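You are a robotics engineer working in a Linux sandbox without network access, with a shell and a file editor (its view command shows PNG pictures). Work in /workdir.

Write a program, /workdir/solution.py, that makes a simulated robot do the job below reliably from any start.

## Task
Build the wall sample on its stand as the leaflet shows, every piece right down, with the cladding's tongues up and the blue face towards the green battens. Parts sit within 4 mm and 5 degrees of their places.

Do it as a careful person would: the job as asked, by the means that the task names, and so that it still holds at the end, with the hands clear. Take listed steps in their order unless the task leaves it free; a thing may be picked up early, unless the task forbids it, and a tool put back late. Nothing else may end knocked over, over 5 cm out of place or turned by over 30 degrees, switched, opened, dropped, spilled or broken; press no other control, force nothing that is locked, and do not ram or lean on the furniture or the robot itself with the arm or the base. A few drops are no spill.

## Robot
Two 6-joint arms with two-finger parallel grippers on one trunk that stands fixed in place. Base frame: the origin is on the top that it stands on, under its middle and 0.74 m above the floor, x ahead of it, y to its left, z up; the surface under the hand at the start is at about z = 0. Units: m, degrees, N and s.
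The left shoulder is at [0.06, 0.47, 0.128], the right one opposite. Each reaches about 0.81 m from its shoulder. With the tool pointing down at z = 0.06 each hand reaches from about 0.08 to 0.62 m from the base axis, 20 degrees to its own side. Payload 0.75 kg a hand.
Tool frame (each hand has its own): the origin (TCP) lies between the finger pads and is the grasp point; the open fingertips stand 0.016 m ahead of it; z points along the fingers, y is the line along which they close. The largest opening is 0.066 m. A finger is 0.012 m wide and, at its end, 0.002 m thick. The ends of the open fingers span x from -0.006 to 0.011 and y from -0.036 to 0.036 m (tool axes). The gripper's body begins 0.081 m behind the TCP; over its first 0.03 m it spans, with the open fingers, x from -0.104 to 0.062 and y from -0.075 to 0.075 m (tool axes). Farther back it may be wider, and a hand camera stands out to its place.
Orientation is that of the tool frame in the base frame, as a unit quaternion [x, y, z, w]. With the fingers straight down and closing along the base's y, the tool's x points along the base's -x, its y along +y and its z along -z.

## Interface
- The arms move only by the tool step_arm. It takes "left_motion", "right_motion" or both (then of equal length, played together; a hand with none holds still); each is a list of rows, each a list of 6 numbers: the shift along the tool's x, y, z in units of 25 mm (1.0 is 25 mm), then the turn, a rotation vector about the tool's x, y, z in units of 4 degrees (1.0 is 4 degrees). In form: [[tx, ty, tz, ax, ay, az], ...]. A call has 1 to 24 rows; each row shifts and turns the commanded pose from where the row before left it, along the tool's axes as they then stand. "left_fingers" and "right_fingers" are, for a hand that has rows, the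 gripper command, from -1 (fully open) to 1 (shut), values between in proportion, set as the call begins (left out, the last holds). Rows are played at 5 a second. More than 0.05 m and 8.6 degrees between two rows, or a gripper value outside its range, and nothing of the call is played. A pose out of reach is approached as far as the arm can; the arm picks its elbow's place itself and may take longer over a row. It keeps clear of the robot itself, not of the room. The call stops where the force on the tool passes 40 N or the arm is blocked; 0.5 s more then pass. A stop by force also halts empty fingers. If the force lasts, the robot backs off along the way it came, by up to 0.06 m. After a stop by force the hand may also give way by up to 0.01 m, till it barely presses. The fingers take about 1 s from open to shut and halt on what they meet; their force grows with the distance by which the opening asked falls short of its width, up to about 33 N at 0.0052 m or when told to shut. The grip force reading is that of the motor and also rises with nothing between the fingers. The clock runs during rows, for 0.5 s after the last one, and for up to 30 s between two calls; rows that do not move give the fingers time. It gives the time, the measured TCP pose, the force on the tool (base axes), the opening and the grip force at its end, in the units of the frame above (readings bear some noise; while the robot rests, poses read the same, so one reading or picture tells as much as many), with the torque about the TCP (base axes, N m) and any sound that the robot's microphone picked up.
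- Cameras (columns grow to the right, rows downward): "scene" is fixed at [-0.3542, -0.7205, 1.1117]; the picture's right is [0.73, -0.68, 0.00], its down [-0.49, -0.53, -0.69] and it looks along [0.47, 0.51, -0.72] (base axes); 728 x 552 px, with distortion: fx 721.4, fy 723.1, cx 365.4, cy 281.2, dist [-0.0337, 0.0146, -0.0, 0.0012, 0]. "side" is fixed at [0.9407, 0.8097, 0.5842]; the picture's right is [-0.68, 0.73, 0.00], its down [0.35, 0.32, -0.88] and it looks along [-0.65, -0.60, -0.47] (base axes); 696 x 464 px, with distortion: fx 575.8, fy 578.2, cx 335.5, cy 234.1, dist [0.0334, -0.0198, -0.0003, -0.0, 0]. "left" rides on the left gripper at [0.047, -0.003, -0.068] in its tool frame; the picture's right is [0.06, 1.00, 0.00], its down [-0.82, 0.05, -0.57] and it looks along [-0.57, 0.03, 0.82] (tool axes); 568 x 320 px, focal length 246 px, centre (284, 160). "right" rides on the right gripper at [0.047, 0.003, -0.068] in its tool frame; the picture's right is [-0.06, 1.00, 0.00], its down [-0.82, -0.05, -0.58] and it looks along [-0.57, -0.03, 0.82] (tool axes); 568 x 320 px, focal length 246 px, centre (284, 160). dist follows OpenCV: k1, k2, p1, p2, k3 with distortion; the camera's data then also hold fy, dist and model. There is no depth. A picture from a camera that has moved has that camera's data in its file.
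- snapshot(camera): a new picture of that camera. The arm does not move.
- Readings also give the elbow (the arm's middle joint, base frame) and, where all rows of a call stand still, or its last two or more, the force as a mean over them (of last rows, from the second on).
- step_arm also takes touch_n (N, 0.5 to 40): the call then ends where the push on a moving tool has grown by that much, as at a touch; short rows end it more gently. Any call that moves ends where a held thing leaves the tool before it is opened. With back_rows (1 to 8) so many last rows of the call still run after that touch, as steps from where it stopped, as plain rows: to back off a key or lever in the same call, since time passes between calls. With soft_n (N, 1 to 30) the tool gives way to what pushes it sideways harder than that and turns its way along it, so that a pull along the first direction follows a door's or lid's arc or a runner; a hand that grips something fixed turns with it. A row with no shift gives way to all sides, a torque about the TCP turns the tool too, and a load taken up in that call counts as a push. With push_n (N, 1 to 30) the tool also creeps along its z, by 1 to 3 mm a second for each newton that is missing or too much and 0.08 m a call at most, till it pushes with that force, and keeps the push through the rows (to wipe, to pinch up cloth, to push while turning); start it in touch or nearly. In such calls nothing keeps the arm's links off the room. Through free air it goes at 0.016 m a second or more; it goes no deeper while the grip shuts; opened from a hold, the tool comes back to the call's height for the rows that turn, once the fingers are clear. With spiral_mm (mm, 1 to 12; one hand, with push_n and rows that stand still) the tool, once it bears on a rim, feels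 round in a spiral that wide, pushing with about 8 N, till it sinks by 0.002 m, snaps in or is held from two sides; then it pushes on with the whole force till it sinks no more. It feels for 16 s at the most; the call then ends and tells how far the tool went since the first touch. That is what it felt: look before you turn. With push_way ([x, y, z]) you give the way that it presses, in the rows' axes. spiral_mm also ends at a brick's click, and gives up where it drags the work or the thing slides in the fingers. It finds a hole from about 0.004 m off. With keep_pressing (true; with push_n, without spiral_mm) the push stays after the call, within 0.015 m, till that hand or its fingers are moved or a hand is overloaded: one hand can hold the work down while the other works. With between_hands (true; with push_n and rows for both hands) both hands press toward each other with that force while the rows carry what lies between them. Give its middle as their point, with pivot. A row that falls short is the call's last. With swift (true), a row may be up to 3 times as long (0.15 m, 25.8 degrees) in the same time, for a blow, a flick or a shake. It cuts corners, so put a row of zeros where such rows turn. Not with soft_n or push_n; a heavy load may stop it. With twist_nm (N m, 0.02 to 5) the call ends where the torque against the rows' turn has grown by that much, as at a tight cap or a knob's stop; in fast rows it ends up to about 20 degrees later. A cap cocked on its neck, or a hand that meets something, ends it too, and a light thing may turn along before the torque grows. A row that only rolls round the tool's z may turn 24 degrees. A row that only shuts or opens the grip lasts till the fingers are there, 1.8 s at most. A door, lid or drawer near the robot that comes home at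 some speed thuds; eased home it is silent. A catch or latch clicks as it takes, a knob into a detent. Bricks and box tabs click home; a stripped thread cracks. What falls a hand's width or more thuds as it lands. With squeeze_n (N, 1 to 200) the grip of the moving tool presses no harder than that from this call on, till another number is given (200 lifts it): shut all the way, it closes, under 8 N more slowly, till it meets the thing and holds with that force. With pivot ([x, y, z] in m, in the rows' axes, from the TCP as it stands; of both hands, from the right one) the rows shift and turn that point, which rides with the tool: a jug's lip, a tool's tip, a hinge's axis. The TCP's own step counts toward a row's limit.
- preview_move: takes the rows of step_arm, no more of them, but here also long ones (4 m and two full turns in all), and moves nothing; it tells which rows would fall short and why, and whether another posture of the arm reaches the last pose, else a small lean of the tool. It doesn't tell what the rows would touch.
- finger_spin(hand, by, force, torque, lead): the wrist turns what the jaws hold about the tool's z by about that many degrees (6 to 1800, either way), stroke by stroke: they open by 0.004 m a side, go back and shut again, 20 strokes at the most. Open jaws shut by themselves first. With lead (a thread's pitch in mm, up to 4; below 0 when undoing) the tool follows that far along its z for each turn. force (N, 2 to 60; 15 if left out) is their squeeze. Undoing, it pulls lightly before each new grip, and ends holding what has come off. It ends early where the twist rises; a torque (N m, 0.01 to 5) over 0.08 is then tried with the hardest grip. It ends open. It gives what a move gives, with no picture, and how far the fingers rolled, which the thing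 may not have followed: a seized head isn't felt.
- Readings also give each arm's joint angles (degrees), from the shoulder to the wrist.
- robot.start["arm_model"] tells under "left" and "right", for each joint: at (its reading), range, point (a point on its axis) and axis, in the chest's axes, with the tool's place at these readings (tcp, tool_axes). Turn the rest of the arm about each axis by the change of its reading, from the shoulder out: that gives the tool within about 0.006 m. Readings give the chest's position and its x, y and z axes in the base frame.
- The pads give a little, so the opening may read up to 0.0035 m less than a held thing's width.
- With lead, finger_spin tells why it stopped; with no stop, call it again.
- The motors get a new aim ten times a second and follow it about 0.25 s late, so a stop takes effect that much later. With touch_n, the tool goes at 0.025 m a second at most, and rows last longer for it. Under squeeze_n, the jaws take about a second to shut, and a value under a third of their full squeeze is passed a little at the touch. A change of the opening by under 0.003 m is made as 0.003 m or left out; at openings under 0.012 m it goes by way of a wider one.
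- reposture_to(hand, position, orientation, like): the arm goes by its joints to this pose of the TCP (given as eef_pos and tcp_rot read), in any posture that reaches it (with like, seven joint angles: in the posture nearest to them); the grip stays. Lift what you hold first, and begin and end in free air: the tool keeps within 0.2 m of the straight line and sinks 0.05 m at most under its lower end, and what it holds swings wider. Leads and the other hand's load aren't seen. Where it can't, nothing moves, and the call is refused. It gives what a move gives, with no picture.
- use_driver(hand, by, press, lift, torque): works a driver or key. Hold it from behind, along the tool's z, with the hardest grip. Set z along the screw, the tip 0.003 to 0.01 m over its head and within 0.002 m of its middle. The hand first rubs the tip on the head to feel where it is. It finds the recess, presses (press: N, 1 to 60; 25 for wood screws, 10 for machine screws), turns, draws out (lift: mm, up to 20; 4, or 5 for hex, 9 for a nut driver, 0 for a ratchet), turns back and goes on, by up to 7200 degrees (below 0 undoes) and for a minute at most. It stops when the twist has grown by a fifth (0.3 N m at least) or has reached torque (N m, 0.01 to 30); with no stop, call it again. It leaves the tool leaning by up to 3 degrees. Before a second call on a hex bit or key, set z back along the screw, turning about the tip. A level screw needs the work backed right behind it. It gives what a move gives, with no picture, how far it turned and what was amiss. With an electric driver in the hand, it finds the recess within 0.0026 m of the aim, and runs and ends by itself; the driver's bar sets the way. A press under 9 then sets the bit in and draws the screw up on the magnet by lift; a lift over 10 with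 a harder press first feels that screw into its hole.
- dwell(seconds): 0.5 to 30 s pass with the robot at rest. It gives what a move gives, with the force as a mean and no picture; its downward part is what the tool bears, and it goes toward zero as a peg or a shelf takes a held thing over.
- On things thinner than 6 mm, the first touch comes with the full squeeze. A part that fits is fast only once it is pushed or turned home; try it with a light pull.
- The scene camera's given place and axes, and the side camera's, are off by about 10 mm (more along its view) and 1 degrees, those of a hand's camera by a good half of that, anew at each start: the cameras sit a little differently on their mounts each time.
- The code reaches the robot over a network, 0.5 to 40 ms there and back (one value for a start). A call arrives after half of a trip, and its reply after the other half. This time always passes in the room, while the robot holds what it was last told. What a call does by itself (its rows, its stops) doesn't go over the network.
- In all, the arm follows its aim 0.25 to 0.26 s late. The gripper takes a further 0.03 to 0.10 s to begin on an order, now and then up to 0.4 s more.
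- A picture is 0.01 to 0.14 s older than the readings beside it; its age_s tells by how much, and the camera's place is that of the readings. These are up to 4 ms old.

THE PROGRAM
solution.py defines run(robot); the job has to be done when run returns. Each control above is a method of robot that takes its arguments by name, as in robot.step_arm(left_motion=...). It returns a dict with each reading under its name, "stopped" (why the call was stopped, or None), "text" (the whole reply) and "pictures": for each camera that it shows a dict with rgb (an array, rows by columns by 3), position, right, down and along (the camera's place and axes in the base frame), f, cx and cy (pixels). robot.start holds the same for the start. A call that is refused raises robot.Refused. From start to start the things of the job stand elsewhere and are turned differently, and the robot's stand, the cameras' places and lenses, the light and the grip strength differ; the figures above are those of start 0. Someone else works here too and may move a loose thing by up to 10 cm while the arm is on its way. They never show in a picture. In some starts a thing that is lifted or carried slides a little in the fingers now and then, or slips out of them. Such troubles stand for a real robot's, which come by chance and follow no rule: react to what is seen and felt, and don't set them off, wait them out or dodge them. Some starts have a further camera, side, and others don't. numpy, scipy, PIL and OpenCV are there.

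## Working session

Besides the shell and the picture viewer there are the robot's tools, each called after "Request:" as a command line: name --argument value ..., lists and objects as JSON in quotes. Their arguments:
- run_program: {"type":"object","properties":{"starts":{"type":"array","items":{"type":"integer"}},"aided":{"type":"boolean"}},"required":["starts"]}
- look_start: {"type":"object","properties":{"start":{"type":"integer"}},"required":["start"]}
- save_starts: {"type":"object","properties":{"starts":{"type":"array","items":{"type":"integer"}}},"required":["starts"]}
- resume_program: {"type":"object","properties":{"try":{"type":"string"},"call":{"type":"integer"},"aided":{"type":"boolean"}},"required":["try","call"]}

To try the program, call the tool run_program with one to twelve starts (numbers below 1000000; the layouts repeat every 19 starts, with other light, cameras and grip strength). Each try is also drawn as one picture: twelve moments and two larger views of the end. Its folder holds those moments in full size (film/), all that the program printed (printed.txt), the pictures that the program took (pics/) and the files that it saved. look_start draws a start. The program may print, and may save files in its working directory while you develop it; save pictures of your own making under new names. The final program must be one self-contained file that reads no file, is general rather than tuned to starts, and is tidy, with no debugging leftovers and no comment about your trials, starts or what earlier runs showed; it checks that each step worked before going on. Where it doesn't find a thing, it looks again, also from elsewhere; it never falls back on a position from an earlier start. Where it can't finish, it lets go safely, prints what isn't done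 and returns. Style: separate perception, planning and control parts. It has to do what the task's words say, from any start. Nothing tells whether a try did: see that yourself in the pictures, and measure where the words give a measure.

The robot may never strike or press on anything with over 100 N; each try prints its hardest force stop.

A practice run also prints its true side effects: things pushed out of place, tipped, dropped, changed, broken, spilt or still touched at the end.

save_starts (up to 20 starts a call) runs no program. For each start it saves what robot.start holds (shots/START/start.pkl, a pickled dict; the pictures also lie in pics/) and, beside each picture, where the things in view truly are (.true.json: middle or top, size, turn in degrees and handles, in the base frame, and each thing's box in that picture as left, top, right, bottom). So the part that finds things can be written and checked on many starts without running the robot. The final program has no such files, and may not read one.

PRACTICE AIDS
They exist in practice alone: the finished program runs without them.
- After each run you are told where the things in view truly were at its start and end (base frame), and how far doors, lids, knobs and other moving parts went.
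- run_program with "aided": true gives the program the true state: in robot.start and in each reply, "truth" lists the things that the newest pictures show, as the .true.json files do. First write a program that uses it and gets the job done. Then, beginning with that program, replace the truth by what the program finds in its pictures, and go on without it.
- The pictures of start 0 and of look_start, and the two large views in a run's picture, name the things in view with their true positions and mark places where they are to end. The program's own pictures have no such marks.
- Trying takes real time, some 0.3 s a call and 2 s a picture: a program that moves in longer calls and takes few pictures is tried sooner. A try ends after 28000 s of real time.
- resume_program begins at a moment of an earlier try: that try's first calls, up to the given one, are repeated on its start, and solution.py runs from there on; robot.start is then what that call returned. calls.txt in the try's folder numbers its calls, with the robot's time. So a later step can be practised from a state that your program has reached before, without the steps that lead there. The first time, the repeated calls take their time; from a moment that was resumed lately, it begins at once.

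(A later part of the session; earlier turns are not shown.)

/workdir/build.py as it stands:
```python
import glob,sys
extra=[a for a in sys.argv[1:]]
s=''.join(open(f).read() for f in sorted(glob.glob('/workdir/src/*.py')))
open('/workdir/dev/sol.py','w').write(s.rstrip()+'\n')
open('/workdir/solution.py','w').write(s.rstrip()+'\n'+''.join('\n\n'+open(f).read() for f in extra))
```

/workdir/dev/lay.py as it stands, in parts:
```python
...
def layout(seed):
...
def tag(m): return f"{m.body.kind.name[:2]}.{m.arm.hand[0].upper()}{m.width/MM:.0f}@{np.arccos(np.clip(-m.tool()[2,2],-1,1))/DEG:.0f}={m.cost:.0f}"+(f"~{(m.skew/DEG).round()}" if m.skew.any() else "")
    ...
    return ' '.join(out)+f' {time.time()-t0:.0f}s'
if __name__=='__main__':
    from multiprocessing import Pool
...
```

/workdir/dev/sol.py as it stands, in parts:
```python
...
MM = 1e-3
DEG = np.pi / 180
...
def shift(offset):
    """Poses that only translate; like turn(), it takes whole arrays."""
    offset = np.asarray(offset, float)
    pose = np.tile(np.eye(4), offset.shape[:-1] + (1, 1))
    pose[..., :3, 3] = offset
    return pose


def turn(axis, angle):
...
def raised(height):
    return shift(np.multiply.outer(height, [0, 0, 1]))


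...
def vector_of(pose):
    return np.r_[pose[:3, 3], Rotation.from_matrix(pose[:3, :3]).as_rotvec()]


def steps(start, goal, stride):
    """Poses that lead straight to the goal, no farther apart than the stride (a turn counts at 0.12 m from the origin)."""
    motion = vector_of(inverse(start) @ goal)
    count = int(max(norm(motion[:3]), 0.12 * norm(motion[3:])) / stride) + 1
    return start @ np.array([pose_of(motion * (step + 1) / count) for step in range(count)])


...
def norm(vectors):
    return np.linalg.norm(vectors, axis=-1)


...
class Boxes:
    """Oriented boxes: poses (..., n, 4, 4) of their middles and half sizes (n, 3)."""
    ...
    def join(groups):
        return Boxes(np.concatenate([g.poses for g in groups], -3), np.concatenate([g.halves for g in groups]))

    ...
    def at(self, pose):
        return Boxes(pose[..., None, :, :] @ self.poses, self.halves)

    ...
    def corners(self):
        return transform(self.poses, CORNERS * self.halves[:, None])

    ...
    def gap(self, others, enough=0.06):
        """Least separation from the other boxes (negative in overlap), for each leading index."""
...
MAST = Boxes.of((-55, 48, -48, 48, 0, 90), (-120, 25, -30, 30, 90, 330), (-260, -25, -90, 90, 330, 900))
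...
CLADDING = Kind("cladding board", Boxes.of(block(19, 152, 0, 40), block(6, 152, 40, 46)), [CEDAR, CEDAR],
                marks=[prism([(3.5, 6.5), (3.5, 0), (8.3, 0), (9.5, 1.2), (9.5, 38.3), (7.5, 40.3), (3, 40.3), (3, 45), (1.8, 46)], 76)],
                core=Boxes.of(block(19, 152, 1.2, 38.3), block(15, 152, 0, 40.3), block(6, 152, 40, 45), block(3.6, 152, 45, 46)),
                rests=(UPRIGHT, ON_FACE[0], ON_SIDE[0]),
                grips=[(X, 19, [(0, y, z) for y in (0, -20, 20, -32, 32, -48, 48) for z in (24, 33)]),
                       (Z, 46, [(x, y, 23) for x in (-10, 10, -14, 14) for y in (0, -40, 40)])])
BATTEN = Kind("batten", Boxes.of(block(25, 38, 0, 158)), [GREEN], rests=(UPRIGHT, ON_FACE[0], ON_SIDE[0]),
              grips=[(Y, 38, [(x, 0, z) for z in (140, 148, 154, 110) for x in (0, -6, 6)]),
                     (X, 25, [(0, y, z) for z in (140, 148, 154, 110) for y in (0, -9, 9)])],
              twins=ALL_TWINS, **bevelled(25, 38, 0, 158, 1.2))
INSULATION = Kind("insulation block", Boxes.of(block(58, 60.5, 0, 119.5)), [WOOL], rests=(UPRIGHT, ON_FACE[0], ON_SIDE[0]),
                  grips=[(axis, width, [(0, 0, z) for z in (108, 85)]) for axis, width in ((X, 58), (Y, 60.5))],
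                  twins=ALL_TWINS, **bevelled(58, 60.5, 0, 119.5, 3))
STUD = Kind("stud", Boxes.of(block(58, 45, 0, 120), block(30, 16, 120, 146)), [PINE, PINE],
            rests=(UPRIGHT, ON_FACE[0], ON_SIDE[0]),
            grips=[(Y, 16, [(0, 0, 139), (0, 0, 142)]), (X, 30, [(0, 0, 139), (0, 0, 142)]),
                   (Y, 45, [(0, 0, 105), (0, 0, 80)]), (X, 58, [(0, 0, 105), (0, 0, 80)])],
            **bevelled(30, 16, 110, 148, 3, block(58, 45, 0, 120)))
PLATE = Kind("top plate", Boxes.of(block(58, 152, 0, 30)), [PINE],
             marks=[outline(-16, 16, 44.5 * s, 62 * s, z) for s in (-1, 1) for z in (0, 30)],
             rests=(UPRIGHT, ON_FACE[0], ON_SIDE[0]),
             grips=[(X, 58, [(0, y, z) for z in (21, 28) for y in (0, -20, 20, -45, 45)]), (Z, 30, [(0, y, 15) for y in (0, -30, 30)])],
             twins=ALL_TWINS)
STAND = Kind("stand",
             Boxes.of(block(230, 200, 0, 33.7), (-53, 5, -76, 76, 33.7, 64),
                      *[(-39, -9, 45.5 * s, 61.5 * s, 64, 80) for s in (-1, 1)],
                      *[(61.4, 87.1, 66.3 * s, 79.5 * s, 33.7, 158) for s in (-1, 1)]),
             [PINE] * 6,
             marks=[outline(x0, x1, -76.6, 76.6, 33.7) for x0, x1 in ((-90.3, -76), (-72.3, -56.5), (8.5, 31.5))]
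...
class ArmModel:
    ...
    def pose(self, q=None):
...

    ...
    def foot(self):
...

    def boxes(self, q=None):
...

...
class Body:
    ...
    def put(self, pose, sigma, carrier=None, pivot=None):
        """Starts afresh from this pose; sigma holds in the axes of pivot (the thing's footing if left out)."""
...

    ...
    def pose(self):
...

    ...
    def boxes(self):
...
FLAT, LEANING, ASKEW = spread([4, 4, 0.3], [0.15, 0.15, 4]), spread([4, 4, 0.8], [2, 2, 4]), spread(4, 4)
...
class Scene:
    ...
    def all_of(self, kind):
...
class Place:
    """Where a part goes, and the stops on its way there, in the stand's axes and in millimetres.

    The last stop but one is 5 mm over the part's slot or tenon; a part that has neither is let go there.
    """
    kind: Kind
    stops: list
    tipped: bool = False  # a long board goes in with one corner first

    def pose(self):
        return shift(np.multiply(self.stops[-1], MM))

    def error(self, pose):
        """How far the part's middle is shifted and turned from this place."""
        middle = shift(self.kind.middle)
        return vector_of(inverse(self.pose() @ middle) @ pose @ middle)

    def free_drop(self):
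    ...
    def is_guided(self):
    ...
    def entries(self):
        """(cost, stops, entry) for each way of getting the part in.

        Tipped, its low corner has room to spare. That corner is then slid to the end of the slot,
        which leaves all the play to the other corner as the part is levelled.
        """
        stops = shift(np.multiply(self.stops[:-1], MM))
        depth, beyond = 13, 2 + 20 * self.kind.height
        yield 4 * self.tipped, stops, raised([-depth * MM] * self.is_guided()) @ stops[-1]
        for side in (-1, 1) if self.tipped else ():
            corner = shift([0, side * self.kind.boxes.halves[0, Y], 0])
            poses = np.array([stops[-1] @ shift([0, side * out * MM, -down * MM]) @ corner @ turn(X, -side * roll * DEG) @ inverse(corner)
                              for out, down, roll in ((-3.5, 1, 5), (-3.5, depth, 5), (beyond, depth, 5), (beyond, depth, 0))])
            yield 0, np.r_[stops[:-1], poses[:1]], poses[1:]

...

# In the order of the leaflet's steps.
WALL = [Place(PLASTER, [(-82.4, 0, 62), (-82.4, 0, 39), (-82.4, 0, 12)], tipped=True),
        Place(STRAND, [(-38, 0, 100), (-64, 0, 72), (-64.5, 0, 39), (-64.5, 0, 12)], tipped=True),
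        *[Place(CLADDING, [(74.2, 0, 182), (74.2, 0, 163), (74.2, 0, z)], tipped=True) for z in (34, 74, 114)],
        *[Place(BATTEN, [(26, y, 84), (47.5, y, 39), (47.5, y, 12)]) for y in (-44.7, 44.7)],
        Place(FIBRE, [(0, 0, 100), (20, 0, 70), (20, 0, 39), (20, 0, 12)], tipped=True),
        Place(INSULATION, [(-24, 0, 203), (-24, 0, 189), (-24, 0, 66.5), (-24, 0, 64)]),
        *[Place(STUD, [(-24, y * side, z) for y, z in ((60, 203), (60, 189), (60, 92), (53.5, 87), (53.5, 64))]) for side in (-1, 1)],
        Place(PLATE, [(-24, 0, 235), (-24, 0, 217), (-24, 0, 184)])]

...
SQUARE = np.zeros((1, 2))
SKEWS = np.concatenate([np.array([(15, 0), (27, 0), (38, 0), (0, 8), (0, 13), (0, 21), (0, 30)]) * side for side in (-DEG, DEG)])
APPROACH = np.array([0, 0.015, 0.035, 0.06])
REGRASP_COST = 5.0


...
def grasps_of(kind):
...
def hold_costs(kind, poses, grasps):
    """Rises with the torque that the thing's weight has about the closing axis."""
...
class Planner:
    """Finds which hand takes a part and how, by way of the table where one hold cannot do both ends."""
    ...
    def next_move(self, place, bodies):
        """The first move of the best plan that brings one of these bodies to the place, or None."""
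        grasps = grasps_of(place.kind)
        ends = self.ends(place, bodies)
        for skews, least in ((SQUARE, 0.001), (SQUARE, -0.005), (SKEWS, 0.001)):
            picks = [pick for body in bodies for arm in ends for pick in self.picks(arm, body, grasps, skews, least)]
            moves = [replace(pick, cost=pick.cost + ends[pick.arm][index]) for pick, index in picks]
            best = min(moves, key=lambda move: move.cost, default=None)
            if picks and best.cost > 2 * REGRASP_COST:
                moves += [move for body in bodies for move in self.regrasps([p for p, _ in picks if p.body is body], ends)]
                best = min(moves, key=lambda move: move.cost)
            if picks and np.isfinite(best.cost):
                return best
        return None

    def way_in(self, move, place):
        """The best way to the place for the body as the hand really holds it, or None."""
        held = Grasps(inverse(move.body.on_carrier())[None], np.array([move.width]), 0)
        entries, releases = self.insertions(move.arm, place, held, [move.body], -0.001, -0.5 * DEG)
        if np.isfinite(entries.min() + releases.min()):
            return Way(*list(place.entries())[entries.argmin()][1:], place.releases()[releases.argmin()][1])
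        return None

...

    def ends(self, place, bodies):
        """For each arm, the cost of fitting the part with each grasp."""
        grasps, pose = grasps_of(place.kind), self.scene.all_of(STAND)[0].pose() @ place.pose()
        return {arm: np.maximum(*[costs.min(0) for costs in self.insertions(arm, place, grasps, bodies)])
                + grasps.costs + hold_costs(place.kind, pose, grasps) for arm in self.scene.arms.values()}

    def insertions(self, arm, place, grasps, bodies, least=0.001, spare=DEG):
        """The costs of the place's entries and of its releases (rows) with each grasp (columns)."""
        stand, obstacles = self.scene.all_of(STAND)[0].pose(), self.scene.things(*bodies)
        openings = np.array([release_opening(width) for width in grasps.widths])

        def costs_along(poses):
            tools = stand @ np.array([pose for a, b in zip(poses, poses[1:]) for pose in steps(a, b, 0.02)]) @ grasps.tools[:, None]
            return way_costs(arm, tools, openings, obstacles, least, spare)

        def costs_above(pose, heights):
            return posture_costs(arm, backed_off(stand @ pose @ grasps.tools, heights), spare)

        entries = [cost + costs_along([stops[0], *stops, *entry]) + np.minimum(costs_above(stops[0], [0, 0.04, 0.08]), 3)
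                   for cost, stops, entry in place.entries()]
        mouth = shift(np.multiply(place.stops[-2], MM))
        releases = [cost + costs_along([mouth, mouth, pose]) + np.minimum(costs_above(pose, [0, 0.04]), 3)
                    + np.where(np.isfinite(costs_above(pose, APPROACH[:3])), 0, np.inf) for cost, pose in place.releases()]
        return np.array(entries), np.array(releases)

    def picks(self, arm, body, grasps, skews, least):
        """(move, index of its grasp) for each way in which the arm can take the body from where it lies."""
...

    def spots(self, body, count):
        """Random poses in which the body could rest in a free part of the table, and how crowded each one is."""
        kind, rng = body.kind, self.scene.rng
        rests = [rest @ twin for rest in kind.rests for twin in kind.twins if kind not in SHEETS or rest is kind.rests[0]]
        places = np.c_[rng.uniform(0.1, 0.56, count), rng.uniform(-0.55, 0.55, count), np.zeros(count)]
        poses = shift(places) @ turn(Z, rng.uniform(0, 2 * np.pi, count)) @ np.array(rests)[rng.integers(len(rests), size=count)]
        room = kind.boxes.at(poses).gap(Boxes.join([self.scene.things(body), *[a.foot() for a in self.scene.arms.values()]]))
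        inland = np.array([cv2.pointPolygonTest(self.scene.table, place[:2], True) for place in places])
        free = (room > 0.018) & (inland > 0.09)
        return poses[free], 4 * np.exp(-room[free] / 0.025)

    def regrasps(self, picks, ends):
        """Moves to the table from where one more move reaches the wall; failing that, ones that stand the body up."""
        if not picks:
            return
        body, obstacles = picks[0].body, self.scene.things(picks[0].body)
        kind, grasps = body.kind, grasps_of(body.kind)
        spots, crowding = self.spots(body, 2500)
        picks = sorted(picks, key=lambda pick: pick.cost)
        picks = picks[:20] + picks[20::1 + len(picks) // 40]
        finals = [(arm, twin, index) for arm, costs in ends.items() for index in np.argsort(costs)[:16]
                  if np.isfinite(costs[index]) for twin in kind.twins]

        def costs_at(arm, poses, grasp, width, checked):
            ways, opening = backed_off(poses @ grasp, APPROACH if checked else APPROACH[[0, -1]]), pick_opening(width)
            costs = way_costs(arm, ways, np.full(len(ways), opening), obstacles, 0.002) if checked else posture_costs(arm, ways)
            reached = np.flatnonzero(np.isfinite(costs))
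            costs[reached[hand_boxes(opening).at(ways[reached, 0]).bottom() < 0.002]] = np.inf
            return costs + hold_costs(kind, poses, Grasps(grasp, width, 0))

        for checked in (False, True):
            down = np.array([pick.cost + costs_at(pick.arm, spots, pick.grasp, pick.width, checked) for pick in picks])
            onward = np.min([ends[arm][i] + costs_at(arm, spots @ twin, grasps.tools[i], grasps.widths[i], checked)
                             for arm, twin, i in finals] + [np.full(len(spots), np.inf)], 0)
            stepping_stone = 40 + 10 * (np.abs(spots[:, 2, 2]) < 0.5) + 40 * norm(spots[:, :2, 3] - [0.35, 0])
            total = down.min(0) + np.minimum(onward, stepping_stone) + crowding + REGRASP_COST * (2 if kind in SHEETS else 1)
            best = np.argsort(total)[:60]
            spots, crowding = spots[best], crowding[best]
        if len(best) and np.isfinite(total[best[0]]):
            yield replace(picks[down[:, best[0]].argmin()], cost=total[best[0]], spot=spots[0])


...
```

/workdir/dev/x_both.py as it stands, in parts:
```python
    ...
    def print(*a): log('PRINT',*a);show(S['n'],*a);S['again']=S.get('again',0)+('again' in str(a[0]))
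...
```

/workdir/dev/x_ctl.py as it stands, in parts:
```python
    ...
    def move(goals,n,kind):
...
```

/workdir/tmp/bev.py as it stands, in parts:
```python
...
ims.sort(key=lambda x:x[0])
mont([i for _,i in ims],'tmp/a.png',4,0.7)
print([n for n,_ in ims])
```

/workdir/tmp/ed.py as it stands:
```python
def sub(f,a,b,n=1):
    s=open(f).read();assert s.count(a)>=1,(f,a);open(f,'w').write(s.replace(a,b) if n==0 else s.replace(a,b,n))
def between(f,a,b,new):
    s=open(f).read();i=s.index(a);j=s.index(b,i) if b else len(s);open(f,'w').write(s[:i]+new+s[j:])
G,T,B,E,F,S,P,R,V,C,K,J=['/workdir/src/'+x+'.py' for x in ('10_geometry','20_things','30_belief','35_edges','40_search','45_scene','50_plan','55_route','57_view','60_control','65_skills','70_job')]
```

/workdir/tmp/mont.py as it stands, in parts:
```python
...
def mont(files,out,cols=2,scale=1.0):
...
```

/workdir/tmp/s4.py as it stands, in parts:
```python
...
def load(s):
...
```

```bash
cd /workdir/tmp && cat > e41.py <<'EOF'
from ed import *
sub(P,"""    tipped: bool = False  # a long board goes in with one corner first
""","""    tipped: bool = False  # a long board goes in with one corner first
    sideways: tuple = ()  # lower ways in from the wall's ends, each in place of the stops before the last two
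""")
sub(P,"""        yield 4 * self.tipped, stops, raised([-depth * MM] * self.is_guided()) @ stops[-1]
""","""        straight = raised([-depth * MM] * self.is_guided()) @ stops[-1]
        yield 4 * self.tipped, stops, straight
        for lead in self.sideways:
            yield 1, np.r_[shift(np.multiply(lead, MM)), stops[-1:]], straight
""")
sub(P,"""        Place(INSULATION, [(-24, 0, 203), (-24, 0, 189), (-24, 0, 66.5), (-24, 0, 64)]),
        *[Place(STUD, [(-24, y * side, z) for y, z in ((60, 203), (60, 189), (60, 92), (53.5, 87), (53.5, 64))]) for side in (-1, 1)],
""","""        Place(INSULATION, in_frame(1, (0, 203), (0, 189), (0, 66.5), (0, 64)),
              sideways=[in_frame(side, (135, 100), (112, 91), (0, 91)) for side in (-1, 1)]),
        *[Place(STUD, in_frame(side, (60, 203), (60, 189), (60, 92), (53.5, 87), (53.5, 64)),
                sideways=[in_frame(side, (128, 101), (105, 92), (60, 92))]) for side in (-1, 1)],
""")
sub(P,"""        Place(PLATE, [(-24, 0, 235), (-24, 0, 217), (-24, 0, 184)])]""","""        Place(PLATE, in_frame(1, (0, 235), (0, 217), (0, 184)))]""")
sub(P,"""# In the order of the leaflet's steps.
""",'''def in_frame(side, *stops):
    """Stops (y, z) in the plane of the timber frame, on one side of its middle."""
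    return [(-24, side * y, z) for y, z in stops]


# In the order of the leaflet's steps.
''')
sub(P,"""                   for cost, stops, entry in place.entries()]
""","""                   + np.where(place.kind.boxes.at(stand @ stops[0]).gap(obstacles) > 0.012, 0, np.inf)
                   for cost, stops, entry in place.entries()]
""")
sub(T,"for y in (0, -20, 20, -32, 32, -48, 48) for z in (24, 33)","for y in (0, -20, 20, -32, 32, -48, 48, -65, 65) for z in (24, 33)")
EOF
python3 e41.py && cd .. && python3 build.py && cp tmp/src_024/../src_024/70_job.py /dev/null; cat dev/off.py | head -20; python3 dev/lay.py l 1 3 7 8 30 34 45 46 75 89 97 98 99
```

```text
"""offline helpers"""
import sys,glob,pickle,time,os;sys.path[:0]=['/workdir/dev','/workdir/tmp']
os.environ.setdefault('OMP_NUM_THREADS','1');os.environ.setdefault('OPENBLAS_NUM_THREADS','1')
os.system('cd /workdir; cat src/*.py > dev/sol.py')
from sol import *
import sol
from mont import mont
np.set_printoptions(suppress=True,precision=2,linewidth=220)
KIND={'sample stand':STAND,'plasterboard piece':PLASTER,'strand board piece':STRAND,'fibre board piece':FIBRE,'treated batten':BATTEN,'tenoned stud':STUD,'insulation block':INSULATION,'top plate':PLATE,'cladding board':CLADDING,'leaflet':LEAFLET}
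STARTS=[s for s in range(19) if s!=7]
def survey_log(s): return pickle.load(open(glob.glob(f'/workdir/runs/01[012]_start{s}/log.pkl')[0],'rb'))
def truths(D):
    T={}
    for r in [D['start']]+[l[2] for l in D['log']]:
        for t in r.get('truth',[]): T[(t['name'],tuple(t['centre']))]=t
    return [t for t in T.values() if t['name'] in KIND]
def true_pose(t):
    k=KIND[t['name']];c=np.array(t['centre']);R=turn(Z,t['yaw']*DEG)
    if t['tilt']==0: return shift([c[0],c[1],t['foot_top_z'][0]])@R
    if k is STRAND: return shift(c)@R@turn(Y,t['tilt']*DEG)@shift(-k.middle)
1 [ 262. -101.   22.] pl.L12@14=17 pl.R12@30=2 st.L15@21=16 st.R15@14=3 cl.R19@14=3 cl.R19@14=1 cl.R19@14=19 cl.R19@14=1 ba.L25@14=10 ba.R38@21=3 ba.L25@21=11 ba.R38@7=3 fi.L22@0=16 fi.L22@45=6 in.R60@7=2 st.R16@0=2 st.R30@30=4 to.R58@7=2 25s
3 [202.  50.   4.] pl.L12@0=63 pl.L12@21=56 pl.L12@21=59 pl.L12@21=57 FAIL0:plast ends [0, 0] st.L15@0=64 st.L15@0=63 st.L15@7=23 st.R15@60=12 cl.R19@21=6 cl.R19@21=4 cl.R19@21=5 ba.L38@0=4 NOPICK [[1.0, 616.0, 79.0]] FAIL6:batte ends [151, 14] fi.L22@14=2 in.R60@7=6 st.R16@7=3 st.L16@7=2 to.R58@30=5 21s
7 [278.   6. 166.] pl.L12@14=6 st.L15@30=3 cl.R19@21=5 cl.R19@30=12 cl.R19@7=4 cl.R19@25=8~[ -0. -21.] ba.L38@7=2 ba.L38@7=6 fi.L22@30=3 in.R60@7=3 st.R30@45=7 st.R16@7=2 to.R58@30=4 15s
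8 [236.  -4.  14.] pl.L12@7=17 pl.R12@45=5 st.L15@7=16 st.R15@45=4 cl.R19@14=7 cl.R19@14=4 cl.L19@30=3 ba.L25@30=10 ba.R38@14=3 ba.L38@7=3 fi.L22@21=3 in.R60@7=4 st.R16@0=2 st.R30@30=7 to.R58@21=3 18s
30 [223. -60.  95.] pl.L12@7=57 pl.R12@21=2 st.L15@30=55 st.L15@30=56 st.L15@30=55 st.L15@30=55 FAIL1:stran ends [0, 128] cl.R19@7=5 cl.R19@21=11 cl.R19@0=4 cl.R19@30=22 cl.R19@0=4 ba.L38@30=3 ba.L38@45=10 fi.L22@14=56 fi.R22@45=17 fi.R22@7=4 in.R60@21=2 st.R16@21=3 st.R16@21=3 to.R58@7=3 23s
34 [191. 103.   8.] pl.L12@14=64 pl.R12@7=54 pl.R12@7=55 pl.R12@7=54 FAIL0:plast ends [0, 0] st.L15@31=56 st.R15@14=54 st.R15@21=55 st.R15@14=54 FAIL1:stran ends [0, 0] cl.L19@21=3 cl.R19@30=5 cl.R19@7=9 cl.L19@14=2 ba.L38@0=2 ba.L38@0=1 fi.L22@7=2 in.R58@14=10 in.L60@14=4 st.R30@30=5 st.L16@30=5 to.R58@45=8 21s
45 [ 270.   31. -164.] pl.L12@6=2 st.L15@21=2 cl.R19@21=5 cl.R19@21=3 cl.R19@29=7~[ 0. 21.] ba.L38@7=2 ba.L38@30=14 ba.L38@21=7 fi.L22@21=2 in.R60@14=4 st.L30@30=3 st.R16@14=3 to.R58@45=5 14s
46 [ 317.  -35. -174.] pl.L12@14=7 st.L15@45=4 cl.R19@14=3 cl.R19@21=2 cl.R19@32=14~[ -0. -13.] cl.R19@7=1 ba.L38@14=5 ba.L38@30=12 ba.R38@14=4 fi.L22@30=5 in.R58@0=56 in.R60@0=55 in.R60@7=55 in.R60@0=56 FAIL8:insul ends [0, 0] st.R30@45=6 st.R16@7=2 to.R58@30=4 24s
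75 [ 321.   11. -159.] pl.L12@14=3 st.L15@30=2 cl.R19@7=6 cl.R19@21=3 NOPICK [[26.0, -176.0, 20.0]] FAIL4:cladd ends [74, 188] ba.L38@21=4 NOPICK [[3.0, 282.0, 19.0]] FAIL6:batte ends [10, 124] fi.L22@30=3 in.R60@21=4 st.R30@60=10 st.R30@30=5 to.R58@30=6 14s
89 [271. -88. -24.] pl.L12@14=4 st.L15@30=5 cl.R19@14=3 cl.R19@0=1 NOPICK [[32.0, -293.0, 20.0]] FAIL4:cladd ends [10, 178] ba.L38@45=13 ba.R38@14=3 ba.L38@30=7 fi.L22@0=16 fi.L22@45=6 in.R60@7=2 st.R16@7=2 st.R30@21=5 to.R58@7=2 16s
97 [ 284.   41. -156.] pl.L12@7=2 st.L15@21=1 cl.R19@21=4 cl.R19@21=2 cl.R19@30=13 cl.R19@21=2 ba.L25@45=10 ba.L38@7=2 ba.L38@60=17 ba.L38@21=6 fi.L22@21=2 in.R60@21=4 st.L16@30=5 st.R16@21=3 to.R58@0=13 to.R58@45=6 22s
98 [322.   6. 170.] pl.L12@14=7 st.L15@45=5 cl.R19@14=5 cl.R19@14=4 cl.R19@32=6~[ -0. -13.] ba.L38@14=3 ba.L38@21=6 fi.L22@21=5 in.R58@45=14 in.L60@21=5 st.R30@45=7 st.R16@14=2 to.R58@45=4 14s
99 [261.  29.  24.] pl.L12@6=6 st.L15@14=4 cl.R19@30=13 cl.L19@21=3 cl.R19@0=14 cl.R19@30=6 cl.R19@32=11~[ -0. -13.] ba.L38@21=6 ba.L38@7=3 fi.L22@21=2 in.R60@0=3 st.R16@7=3 st.R30@45=7 to.R58@30=4 18s
```

```bash
cd /workdir && cat > tmp/r3.py <<'EOF'
import sys;sys.path[:0]=['/workdir/dev','/workdir/tmp']
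from lay import *
def prep(seed,k):
    S=layout(seed);st=S.all_of(STAND)[0]
    for place in WALL[:k]:
        b=[b for b in S.all_of(place.kind) if b.carrier is None][0];b.put(st.pose()@place.pose(),FLAT,st)
    return S,st
def top(S,extra=()):
    im=np.full((700,1100,3),235,np.uint8);px=lambda p:np.c_[550-p[:,1]*750,620-p[:,0]*750].astype(np.int32)
    cv2.polylines(im,[px(S.table[:,0])],True,(200,160,120),1)
    for B,c in [(a.foot(),(60,60,60)) for a in S.arms.values()]+[(MAST[[0]],(90,60,60))]+[(b.kind.boxes.at(b.pose()),(0,0,200) if b.kind is STAND else (0,120,0)) for b in S.bodies]+[(e,(220,0,0)) for e in extra]:
        for co in B.corners(): cv2.polylines(im,[cv2.convexHull(px(co))],True,c,1,cv2.LINE_AA)
    return im
if __name__=='__main__':
  ims=[]
  for seed,k in ((46,8),(3,0),(34,0),(30,1),(75,2),(89,2)):
    S,st=prep(seed,k);P=Planner(S);place=WALL[k];bodies=[b for b in S.all_of(place.kind) if b.carrier is None]
    ims.append(top(S))
    print(seed,place.kind.name,'stand',(vector_of(st.pose())[[0,1,5]]/[MM,MM,DEG]).round())
    g=grasps_of(place.kind)
    for arm in S.arms.values():
        o=[]
        for least,spare in ((.001,DEG),(-.001,-.5*DEG),(-1,DEG),(.001,-8*DEG)):
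            e,r=P.insertions(arm,place,g,bodies,least,spare);o.append((np.isfinite(e).sum(1).tolist(),int(np.isfinite(r.min(0)).sum()),int(np.isfinite(e.min(0)+r.min(0)).sum())))
        print('   ',arm.hand,len(g.tools),o)
  mont(ims,'tmp/a.png',2,0.7)
EOF
python3 tmp/r3.py
```

```text
46 insulation block stand [ 317.  -35. -174.]
    left 136 [([0, 2, 0], 0, 0), ([0, 2, 0], 2, 2), ([18, 38, 0], 36, 36), ([0, 2, 0], 0, 0)]
    right 136 [([2, 0, 0], 14, 0), ([4, 0, 0], 18, 4), ([36, 18, 0], 64, 36), ([3, 0, 0], 18, 1)]
3 plasterboard stand [202.  50.   4.]
    left 230 [([0, 0, 0], 0, 0), ([0, 0, 0], 0, 0), ([0, 0, 0], 0, 0), ([107, 91, 100], 109, 105)]
    right 230 [([0, 0, 0], 0, 0), ([0, 0, 0], 0, 0), ([0, 0, 0], 0, 0), ([130, 124, 106], 135, 130)]
34 plasterboard stand [191. 103.   8.]
    left 230 [([0, 0, 0], 0, 0), ([0, 0, 0], 0, 0), ([0, 0, 0], 0, 0), ([88, 85, 87], 89, 88)]
    right 230 [([0, 0, 0], 0, 0), ([0, 0, 0], 0, 0), ([0, 0, 0], 0, 0), ([44, 37, 23], 44, 44)]
30 strand board stand [223. -60.  95.]
    left 230 [([0, 0, 0], 0, 0), ([0, 0, 0], 0, 0), ([0, 0, 0], 0, 0), ([0, 0, 0], 0, 0)]
    right 230 [([128, 127, 110], 146, 128), ([138, 137, 126], 152, 138), ([136, 136, 118], 153, 136), ([165, 163, 156], 173, 165)]
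75 cladding board stand [ 321.   11. -159.]
    left 870 [([86, 85, 80], 78, 75), ([98, 98, 89], 104, 98), ([95, 94, 87], 100, 95), ([90, 89, 87], 85, 78)]
    right 870 [([243, 235, 239], 213, 197), ([288, 279, 288], 307, 288), ([304, 293, 304], 322, 304), ([249, 244, 245], 219, 203)]
89 cladding board stand [271. -88. -24.]
    left 870 [([40, 36, 37], 22, 18), ([56, 50, 56], 59, 56), ([60, 56, 60], 64, 60), ([44, 42, 41], 25, 22)]
    right 870 [([228, 224, 213], 192, 187), ([288, 280, 272], 298, 286), ([260, 255, 243], 266, 257), ([262, 258, 255], 226, 216)]
```

View /workdir/tmp/a.png

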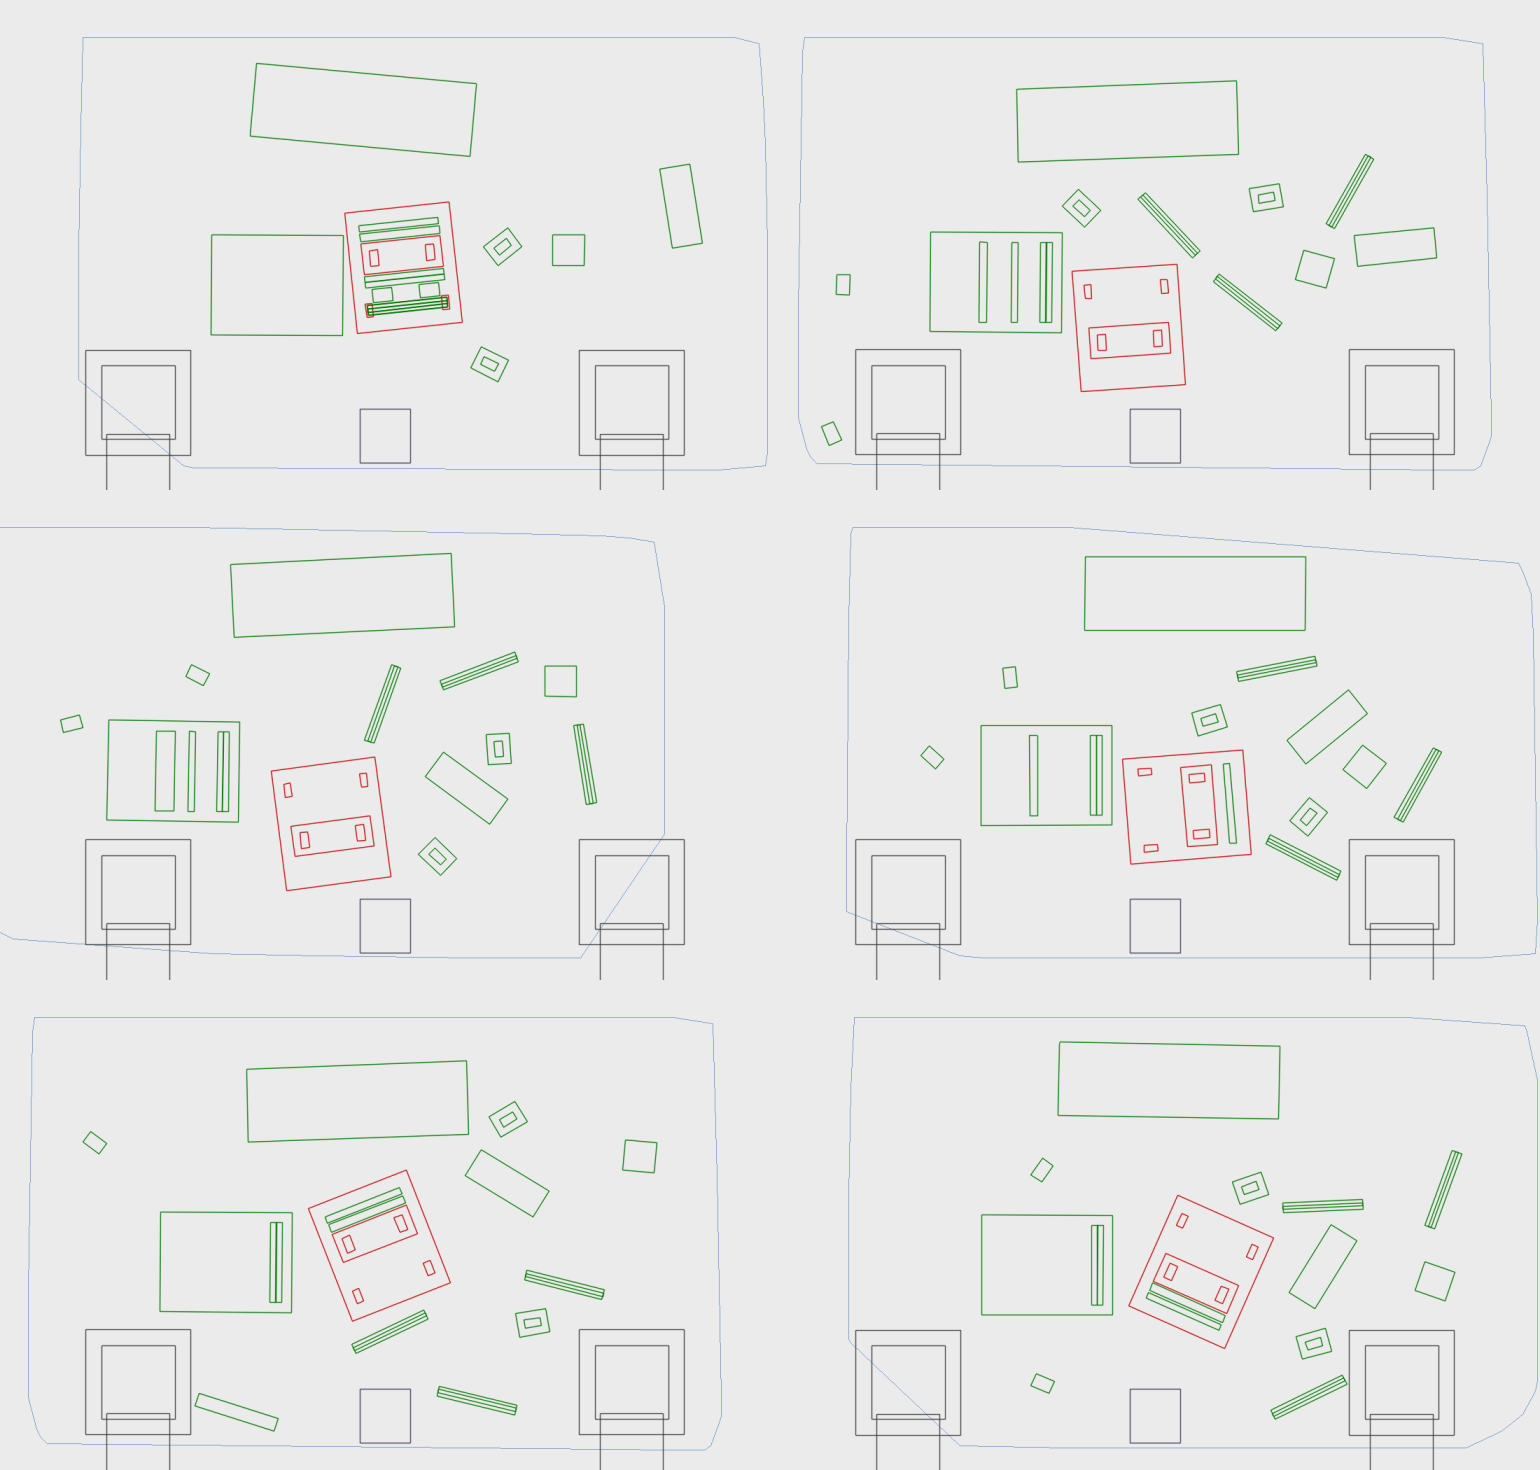

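```bash
cd /workdir && cat > tmp/r4.py <<'EOF'
import sys;sys.path[:0]=['/workdir/dev','/workdir/tmp']
from r3 import *
im=np.full((700,1100,3),245,np.uint8);px=lambda p:np.c_[550-p[:,1]*750,620-p[:,0]*750].astype(np.int32)
col={'batten':(0,150,0),'stud':(200,0,200),'insulation block':(0,160,200),'top plate':(200,100,0),'cladding board':(0,0,200),'stand':(150,150,150)}
for s in STARTS:
    S=load(s)
    for b in S.bodies:
        if b.kind.name in col: cv2.polylines(im,[cv2.convexHull(px(b.kind.boxes.at(b.pose()).corners()[0]))],True,col[b.kind.name],1,cv2.LINE_AA)
for B in [a.foot() for a in S.arms.values()]+[MAST[[0]]]:
    for co in B.corners(): cv2.polylines(im,[cv2.convexHull(px(co))],True,(0,0,0),2,cv2.LINE_AA)
for sg in (-1,1):
    cv2.polylines(im,[px(np.array([[.06+.6*np.cos(76*DEG),sg*(.47-.6*np.sin(76*DEG))],[.06,sg*.47],[.06+.3*np.cos(62*DEG),sg*(.47+.3*np.sin(62*DEG))]]))],False,(0,0,0),1)
cv2.imwrite('tmp/a.png',im)
EOF
python3 tmp/r4.py
```

```text
(no output)
```

View /workdir/tmp/a.png

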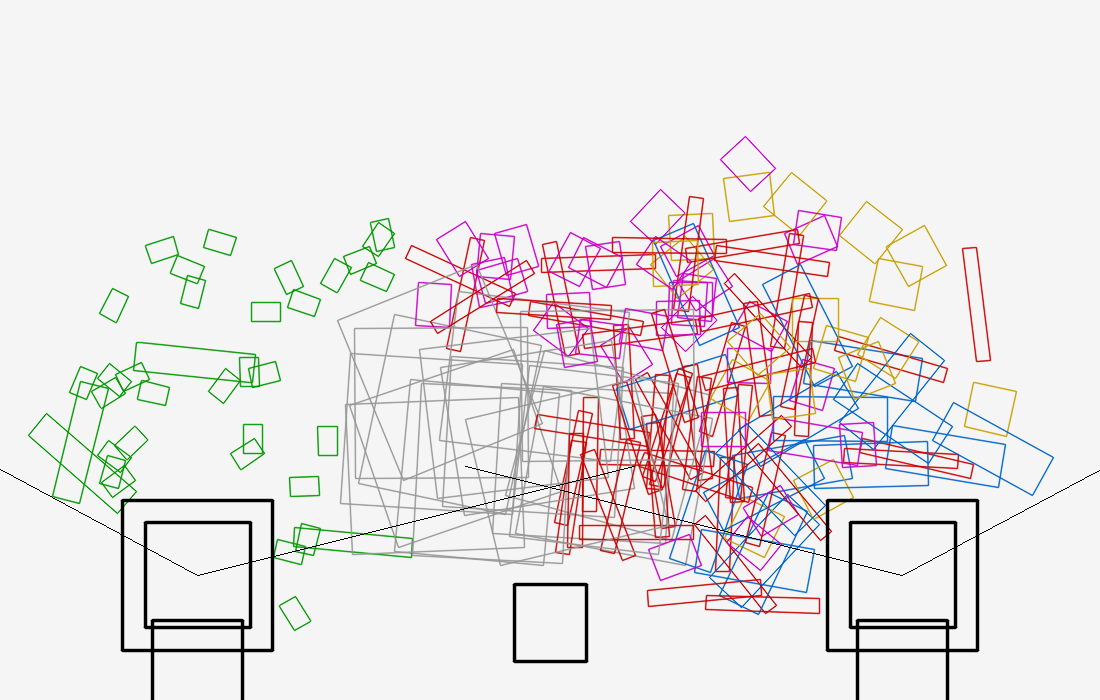

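```bash
cd /workdir && cat > tmp/r5.py <<'EOF'
import sys;sys.path[:0]=['/workdir/dev','/workdir/tmp']
from lay import *
COMBO=np.array([(a*s,b*t) for a,b in ((20,13),(20,24),(35,13),(35,24)) for s in (-1,1) for t in (-1,1)])*DEG
def one(a):
    name,rest,i=a;S=load(9);S.lost=[];kind={k.name:k for k in (CLADDING,PLATE,BATTEN,STUD,INSULATION)}[name]
    b=S.all_of(kind)[0];S.bodies=[b];rng=np.random.default_rng(i);P=Planner(S);feet=Boxes.join([MAST]+[a.foot() for a in S.arms.values()])
    while 1:
        c=np.array([rng.uniform(0.0 if kind in (BATTEN,CLADDING) else .06,.11),-rng.uniform(.15,.34),0]);yaw=rng.uniform(0,np.pi);p=shift(c)@turn(Z,yaw)@kind.rests[rest]
        if kind.boxes.at(p).gap(feet)>0 and norm(c[:2]-[.06,-.47])>.14: break
    b.put(p,FLAT);g=grasps_of(kind)
    for lv,(sk,least) in enumerate(((SQUARE,.001),(SQUARE,-.005),(SKEWS,.001),(COMBO,.001),(SKEWS,-.003))):
        pk=[m for m,_ in P.picks(S.arms['right'],b,g,sk,least)]
        if pk: return name,rest,lv,(c[:2]/MM).round().tolist(),round(yaw/DEG),tag(min(pk,key=lambda m:m.cost))
    return name,rest,9,(c[:2]/MM).round().tolist(),round(yaw/DEG),''
if __name__=='__main__':
    from multiprocessing import Pool
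    import collections
    for name,rest,n in (('cladding board',0,80),('top plate',0,40),('batten',0,30),('batten',1,20),('stud',0,20),('insulation block',0,20)):
        R=Pool(2).map(one,[(name,rest,i) for i in range(n)],1)
        print(name,rest,sorted(collections.Counter(r[2] for r in R).items()))
        for r in R:
            if r[2]>2: print('    ',r[2:])
EOF
timeout 570 python3 tmp/r5.py
```

```text
cladding board 0 [(0, 43), (1, 1), (2, 35), (3, 1)]
     (3, [29.0, -165.0], 170, 'cl.R19@38=10~[ 35. -24.]')
top plate 0 [(0, 22), (1, 1), (2, 13), (4, 3), (9, 1)]
     (4, [71.0, -207.0], 157, 'to.R58@21=9~[ -0. -21.]')
     (4, [73.0, -165.0], 170, 'to.R58@21=10~[ -0. -21.]')
     (9, [95.0, -305.0], 62, '')
     (4, [69.0, -226.0], 161, 'to.R58@21=9~[ -0. -21.]')
batten 0 [(0, 30)]
batten 1 [(0, 15), (2, 2), (4, 1), (9, 2)]
     (9, [31.0, -160.0], 69, '')
     (9, [14.0, -245.0], 108, '')
     (4, [7.0, -209.0], 129, 'ba.R38@30=10~[27.  0.]')
stud 0 [(0, 20)]
insulation block 0 [(0, 20)]
```

```bash
cd /workdir/tmp && cat > e42.py <<'EOF'
from ed import *
sub(P,"""APPROACH = np.array([0, 0.015, 0.035, 0.06])
REGRASP_COST = 5.0
""","""DOUBLE_SKEWS = np.array([(swivel, roll) for swivel in (-35, -20, 20, 35) for roll in (-24, -13, 13, 24)]) * DEG
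APPROACH = np.array([0, 0.015, 0.035, 0.06])
REGRASP_COST, STEPPING_STONE_COST = 5.0, 40.0
""")
between(P,"        ends = self.ends(place, bodies)\n        for skews","    def way_in(",'''        ends = self.ends(place, bodies)
        if not any(np.isfinite(costs).any() for costs in ends.values()):
            return None
        for skews, least in ((SQUARE, 0.001), (SQUARE, -0.005), (SKEWS, 0.001), (np.r_[SKEWS, DOUBLE_SKEWS], -0.003)):
            picks = [pick for body in bodies for arm in ends for pick in self.picks(arm, body, grasps, skews, least)]
            moves = [replace(pick, cost=pick.cost + ends[pick.arm][index]) for pick, index in picks]
            for good_enough, thorough in ((2 * REGRASP_COST, False), (STEPPING_STONE_COST, True)):
                if all(move.cost > good_enough for move in moves):
                    moves += [move for body in bodies for move in self.regrasps([p for p, _ in picks if p.body is body], ends, thorough)]
            best = min(moves, key=lambda move: move.cost, default=None)
            if picks and np.isfinite(best.cost):
                return best
        return None

''')
between(P,"    def ends(self","    def insertions(",'''    def ends(self, place, bodies):
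        """For each arm, the cost of fitting the part with each grasp; with no room to spare, if it must be."""
        grasps, pose = grasps_of(place.kind), self.scene.all_of(STAND)[0].pose() @ place.pose()
        for margins in ((0.001, DEG), (0, 0)):
            ends = {arm: np.maximum(*[costs.min(0) for costs in self.insertions(arm, place, grasps, bodies, *margins)])
                    + grasps.costs + hold_costs(place.kind, pose, grasps) for arm in self.scene.arms.values()}
            if any(np.isfinite(costs).any() for costs in ends.values()):
                break
        return ends

''')
sub(P,"def insertions(self, arm, place, grasps, bodies, least=0.001, spare=DEG):","def insertions(self, arm, place, grasps, bodies, least, spare):")
sub(P,'''    def spots(self, body, count):
        """Random poses in which the body could rest in a free part of the table, and how crowded each one is."""''',
'''    def spots(self, body, count, span):
        """Random poses in which the body could rest on free table within span of the middle, and how crowded each one is."""''')
sub(P,"rng.uniform(-0.55, 0.55, count)","rng.uniform(-span, span, count)")
sub(P,'''    def regrasps(self, picks, ends):
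        """Moves to the table from where one more move reaches the wall; failing that, ones that stand the body up."""
''','''    def regrasps(self, picks, ends, thorough=False):
        """Moves to the table from where one more move reaches the wall; failing that, ones that stand the body up.

        A thorough search tries more grasps, on the part of the table that both arms reach.
        """
''')
sub(P,"self.spots(body, 2500)","self.spots(body, 12000, 0.18) if thorough else self.spots(body, 2500, 0.55)")
sub(P,"""        finals = [(arm, twin, index) for arm, costs in ends.items() for index in np.argsort(costs)[:16]
                  if np.isfinite(costs[index]) for twin in kind.twins]
""","""        ranked = {arm: np.argsort(costs)[:np.isfinite(costs).sum()] for arm, costs in ends.items()}
        finals = [(arm, twin, index) for arm, order in ranked.items() for twin in kind.twins
                  for index in (order[::1 + len(order) // 40] if thorough else order[:16])]
""")
sub(P,"stepping_stone = 40 + 10","stepping_stone = STEPPING_STONE_COST + 10")
EOF
python3 e42.py && cd .. && python3 build.py && python3 dev/lay.py l 3 30 46 75 89 34
```

```text
3 [202.  50.   4.] NOPICK [[289.0, 268.0, 66.0]] FAIL0:plast ends [0, 0] st.L15@7=23 st.R15@60=11 cl.R19@21=6 cl.R19@21=4 cl.R19@21=5 ba.L38@0=4 NOPICK [[1.0, 616.0, 79.0]] FAIL6:batte ends [151, 14] fi.L22@14=2 in.R60@7=6 st.R16@7=3 st.L16@7=2 to.R58@30=5 18s
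30 [223. -60.  95.] pl.L12@7=16 pl.R12@30=2 st.L15@30=19 st.R15@21=5 cl.R19@7=5 cl.R19@21=11 cl.R19@0=4 cl.R19@30=22 cl.R19@0=4 ba.L38@30=3 ba.L38@45=10 fi.L22@21=20 fi.R22@30=7 in.R60@21=2 st.R16@21=3 st.R16@21=3 to.R58@7=3 26s
46 [ 317.  -35. -174.] pl.L12@14=7 st.L15@45=4 cl.R19@14=3 cl.R19@21=2 cl.R19@32=14~[ -0. -13.] cl.R19@7=1 ba.L38@14=5 ba.L38@30=12 ba.R38@14=4 fi.L22@30=5 in.R60@30=8 st.R30@45=6 st.R16@7=2 to.R58@30=4 20s
75 [ 321.   11. -159.] pl.L12@14=3 st.L15@30=2 cl.R19@7=6 cl.R19@21=3 cl.R19@38=11~[ 35. -24.] ba.L38@21=4 NOPICK [[3.0, 282.0, 19.0]] FAIL6:batte ends [10, 124] fi.L22@30=3 in.R60@21=4 st.R30@60=10 st.R30@30=5 to.R58@30=6 17s
89 [271. -88. -24.] pl.L12@14=4 st.L15@30=5 cl.R19@14=3 cl.R19@0=1 NOPICK [[32.0, -293.0, 20.0]] FAIL4:cladd ends [10, 178] ba.L38@45=13 ba.R38@14=3 ba.L38@30=7 fi.L22@0=16 fi.L22@45=6 in.R60@7=2 st.R16@7=2 st.R30@21=5 to.R58@7=2 17s
34 [191. 103.   8.] NOPICK [[291.0, 368.0, 67.0]] FAIL0:plast ends [0, 0] st.L15@8=25 st.R15@75=13 cl.L19@21=3 cl.R19@30=5 cl.R19@7=8 cl.L19@14=2 ba.L38@0=2 ba.L38@0=1 fi.L22@7=2 in.R60@21=10 in.L60@14=3 st.R30@30=5 st.L16@30=5 to.R58@45=8 18s
```

```bash
cd /workdir && cat > tmp/r6.py <<'EOF'
import sys;sys.path[:0]=['/workdir/dev','/workdir/tmp']
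from r3 import *
S=layout(89);b=[b for b in S.all_of(CLADDING) if b.pose()[0,3]<.06][0];print(vector_of(b.pose())/[MM,MM,MM,DEG,DEG,DEG])
S.bodies=[b];P=Planner(S)
for sk,least in ((SQUARE,.001),(SKEWS,.001),(np.r_[SKEWS,DOUBLE_SKEWS],-.003)):
    pk=[m for m,_ in P.picks(S.arms['right'],b,grasps_of(CLADDING),sk,least)];print(len(pk),pk and tag(min(pk,key=lambda m:m.cost)))
# plaster reach against stand pose
S=layout(3);st=S.all_of(STAND)[0];S.bodies=[st];P=Planner(S)
for place,y0 in ((WALL[0],0),(WALL[2],180)):
  print(place.kind.name)
  for y in (-.08,-.02,.04,.1,.15):
    row=[]
    for yaw in (-25,-12,-5,0,5,12,25):
        for x in np.arange(.18,.28,.005):
            st.put(shift([x,y,0])@turn(Z,(y0+yaw)*DEG),FLAT)
            if any(np.isfinite(np.maximum(*[c.min(0) for c in P.insertions(a,place,grasps_of(place.kind)[::3],[],.001,DEG)])).any() for a in S.arms.values()): break
        row.append(round(x/MM))
    print(y,row)
EOF
timeout 570 python3 tmp/r6.py
```

```text
[  31.95 -292.95    0.      0.      0.     26.13]
0 []
0 []
68 cl.R19@28=6~[20. 24.]
plasterboard
-0.08 [180, 180, 215, 210, 180, 180, 180]
-0.02 [180, 180, 200, 225, 195, 180, 180]
0.04 [180, 180, 190, 220, 205, 180, 180]
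0.1 [180, 180, 185, 205, 220, 190, 180]
0.15 [180, 180, 180, 190, 205, 200, 180]
cladding board
-0.08 [180, 180, 195, 190, 180, 180, 180]
-0.02 [180, 180, 180, 210, 180, 180, 180]
0.04 [180, 180, 180, 195, 185, 180, 180]
0.1 [180, 180, 180, 180, 200, 180, 180]
0.15 [180, 180, 180, 180, 190, 185, 180]
```

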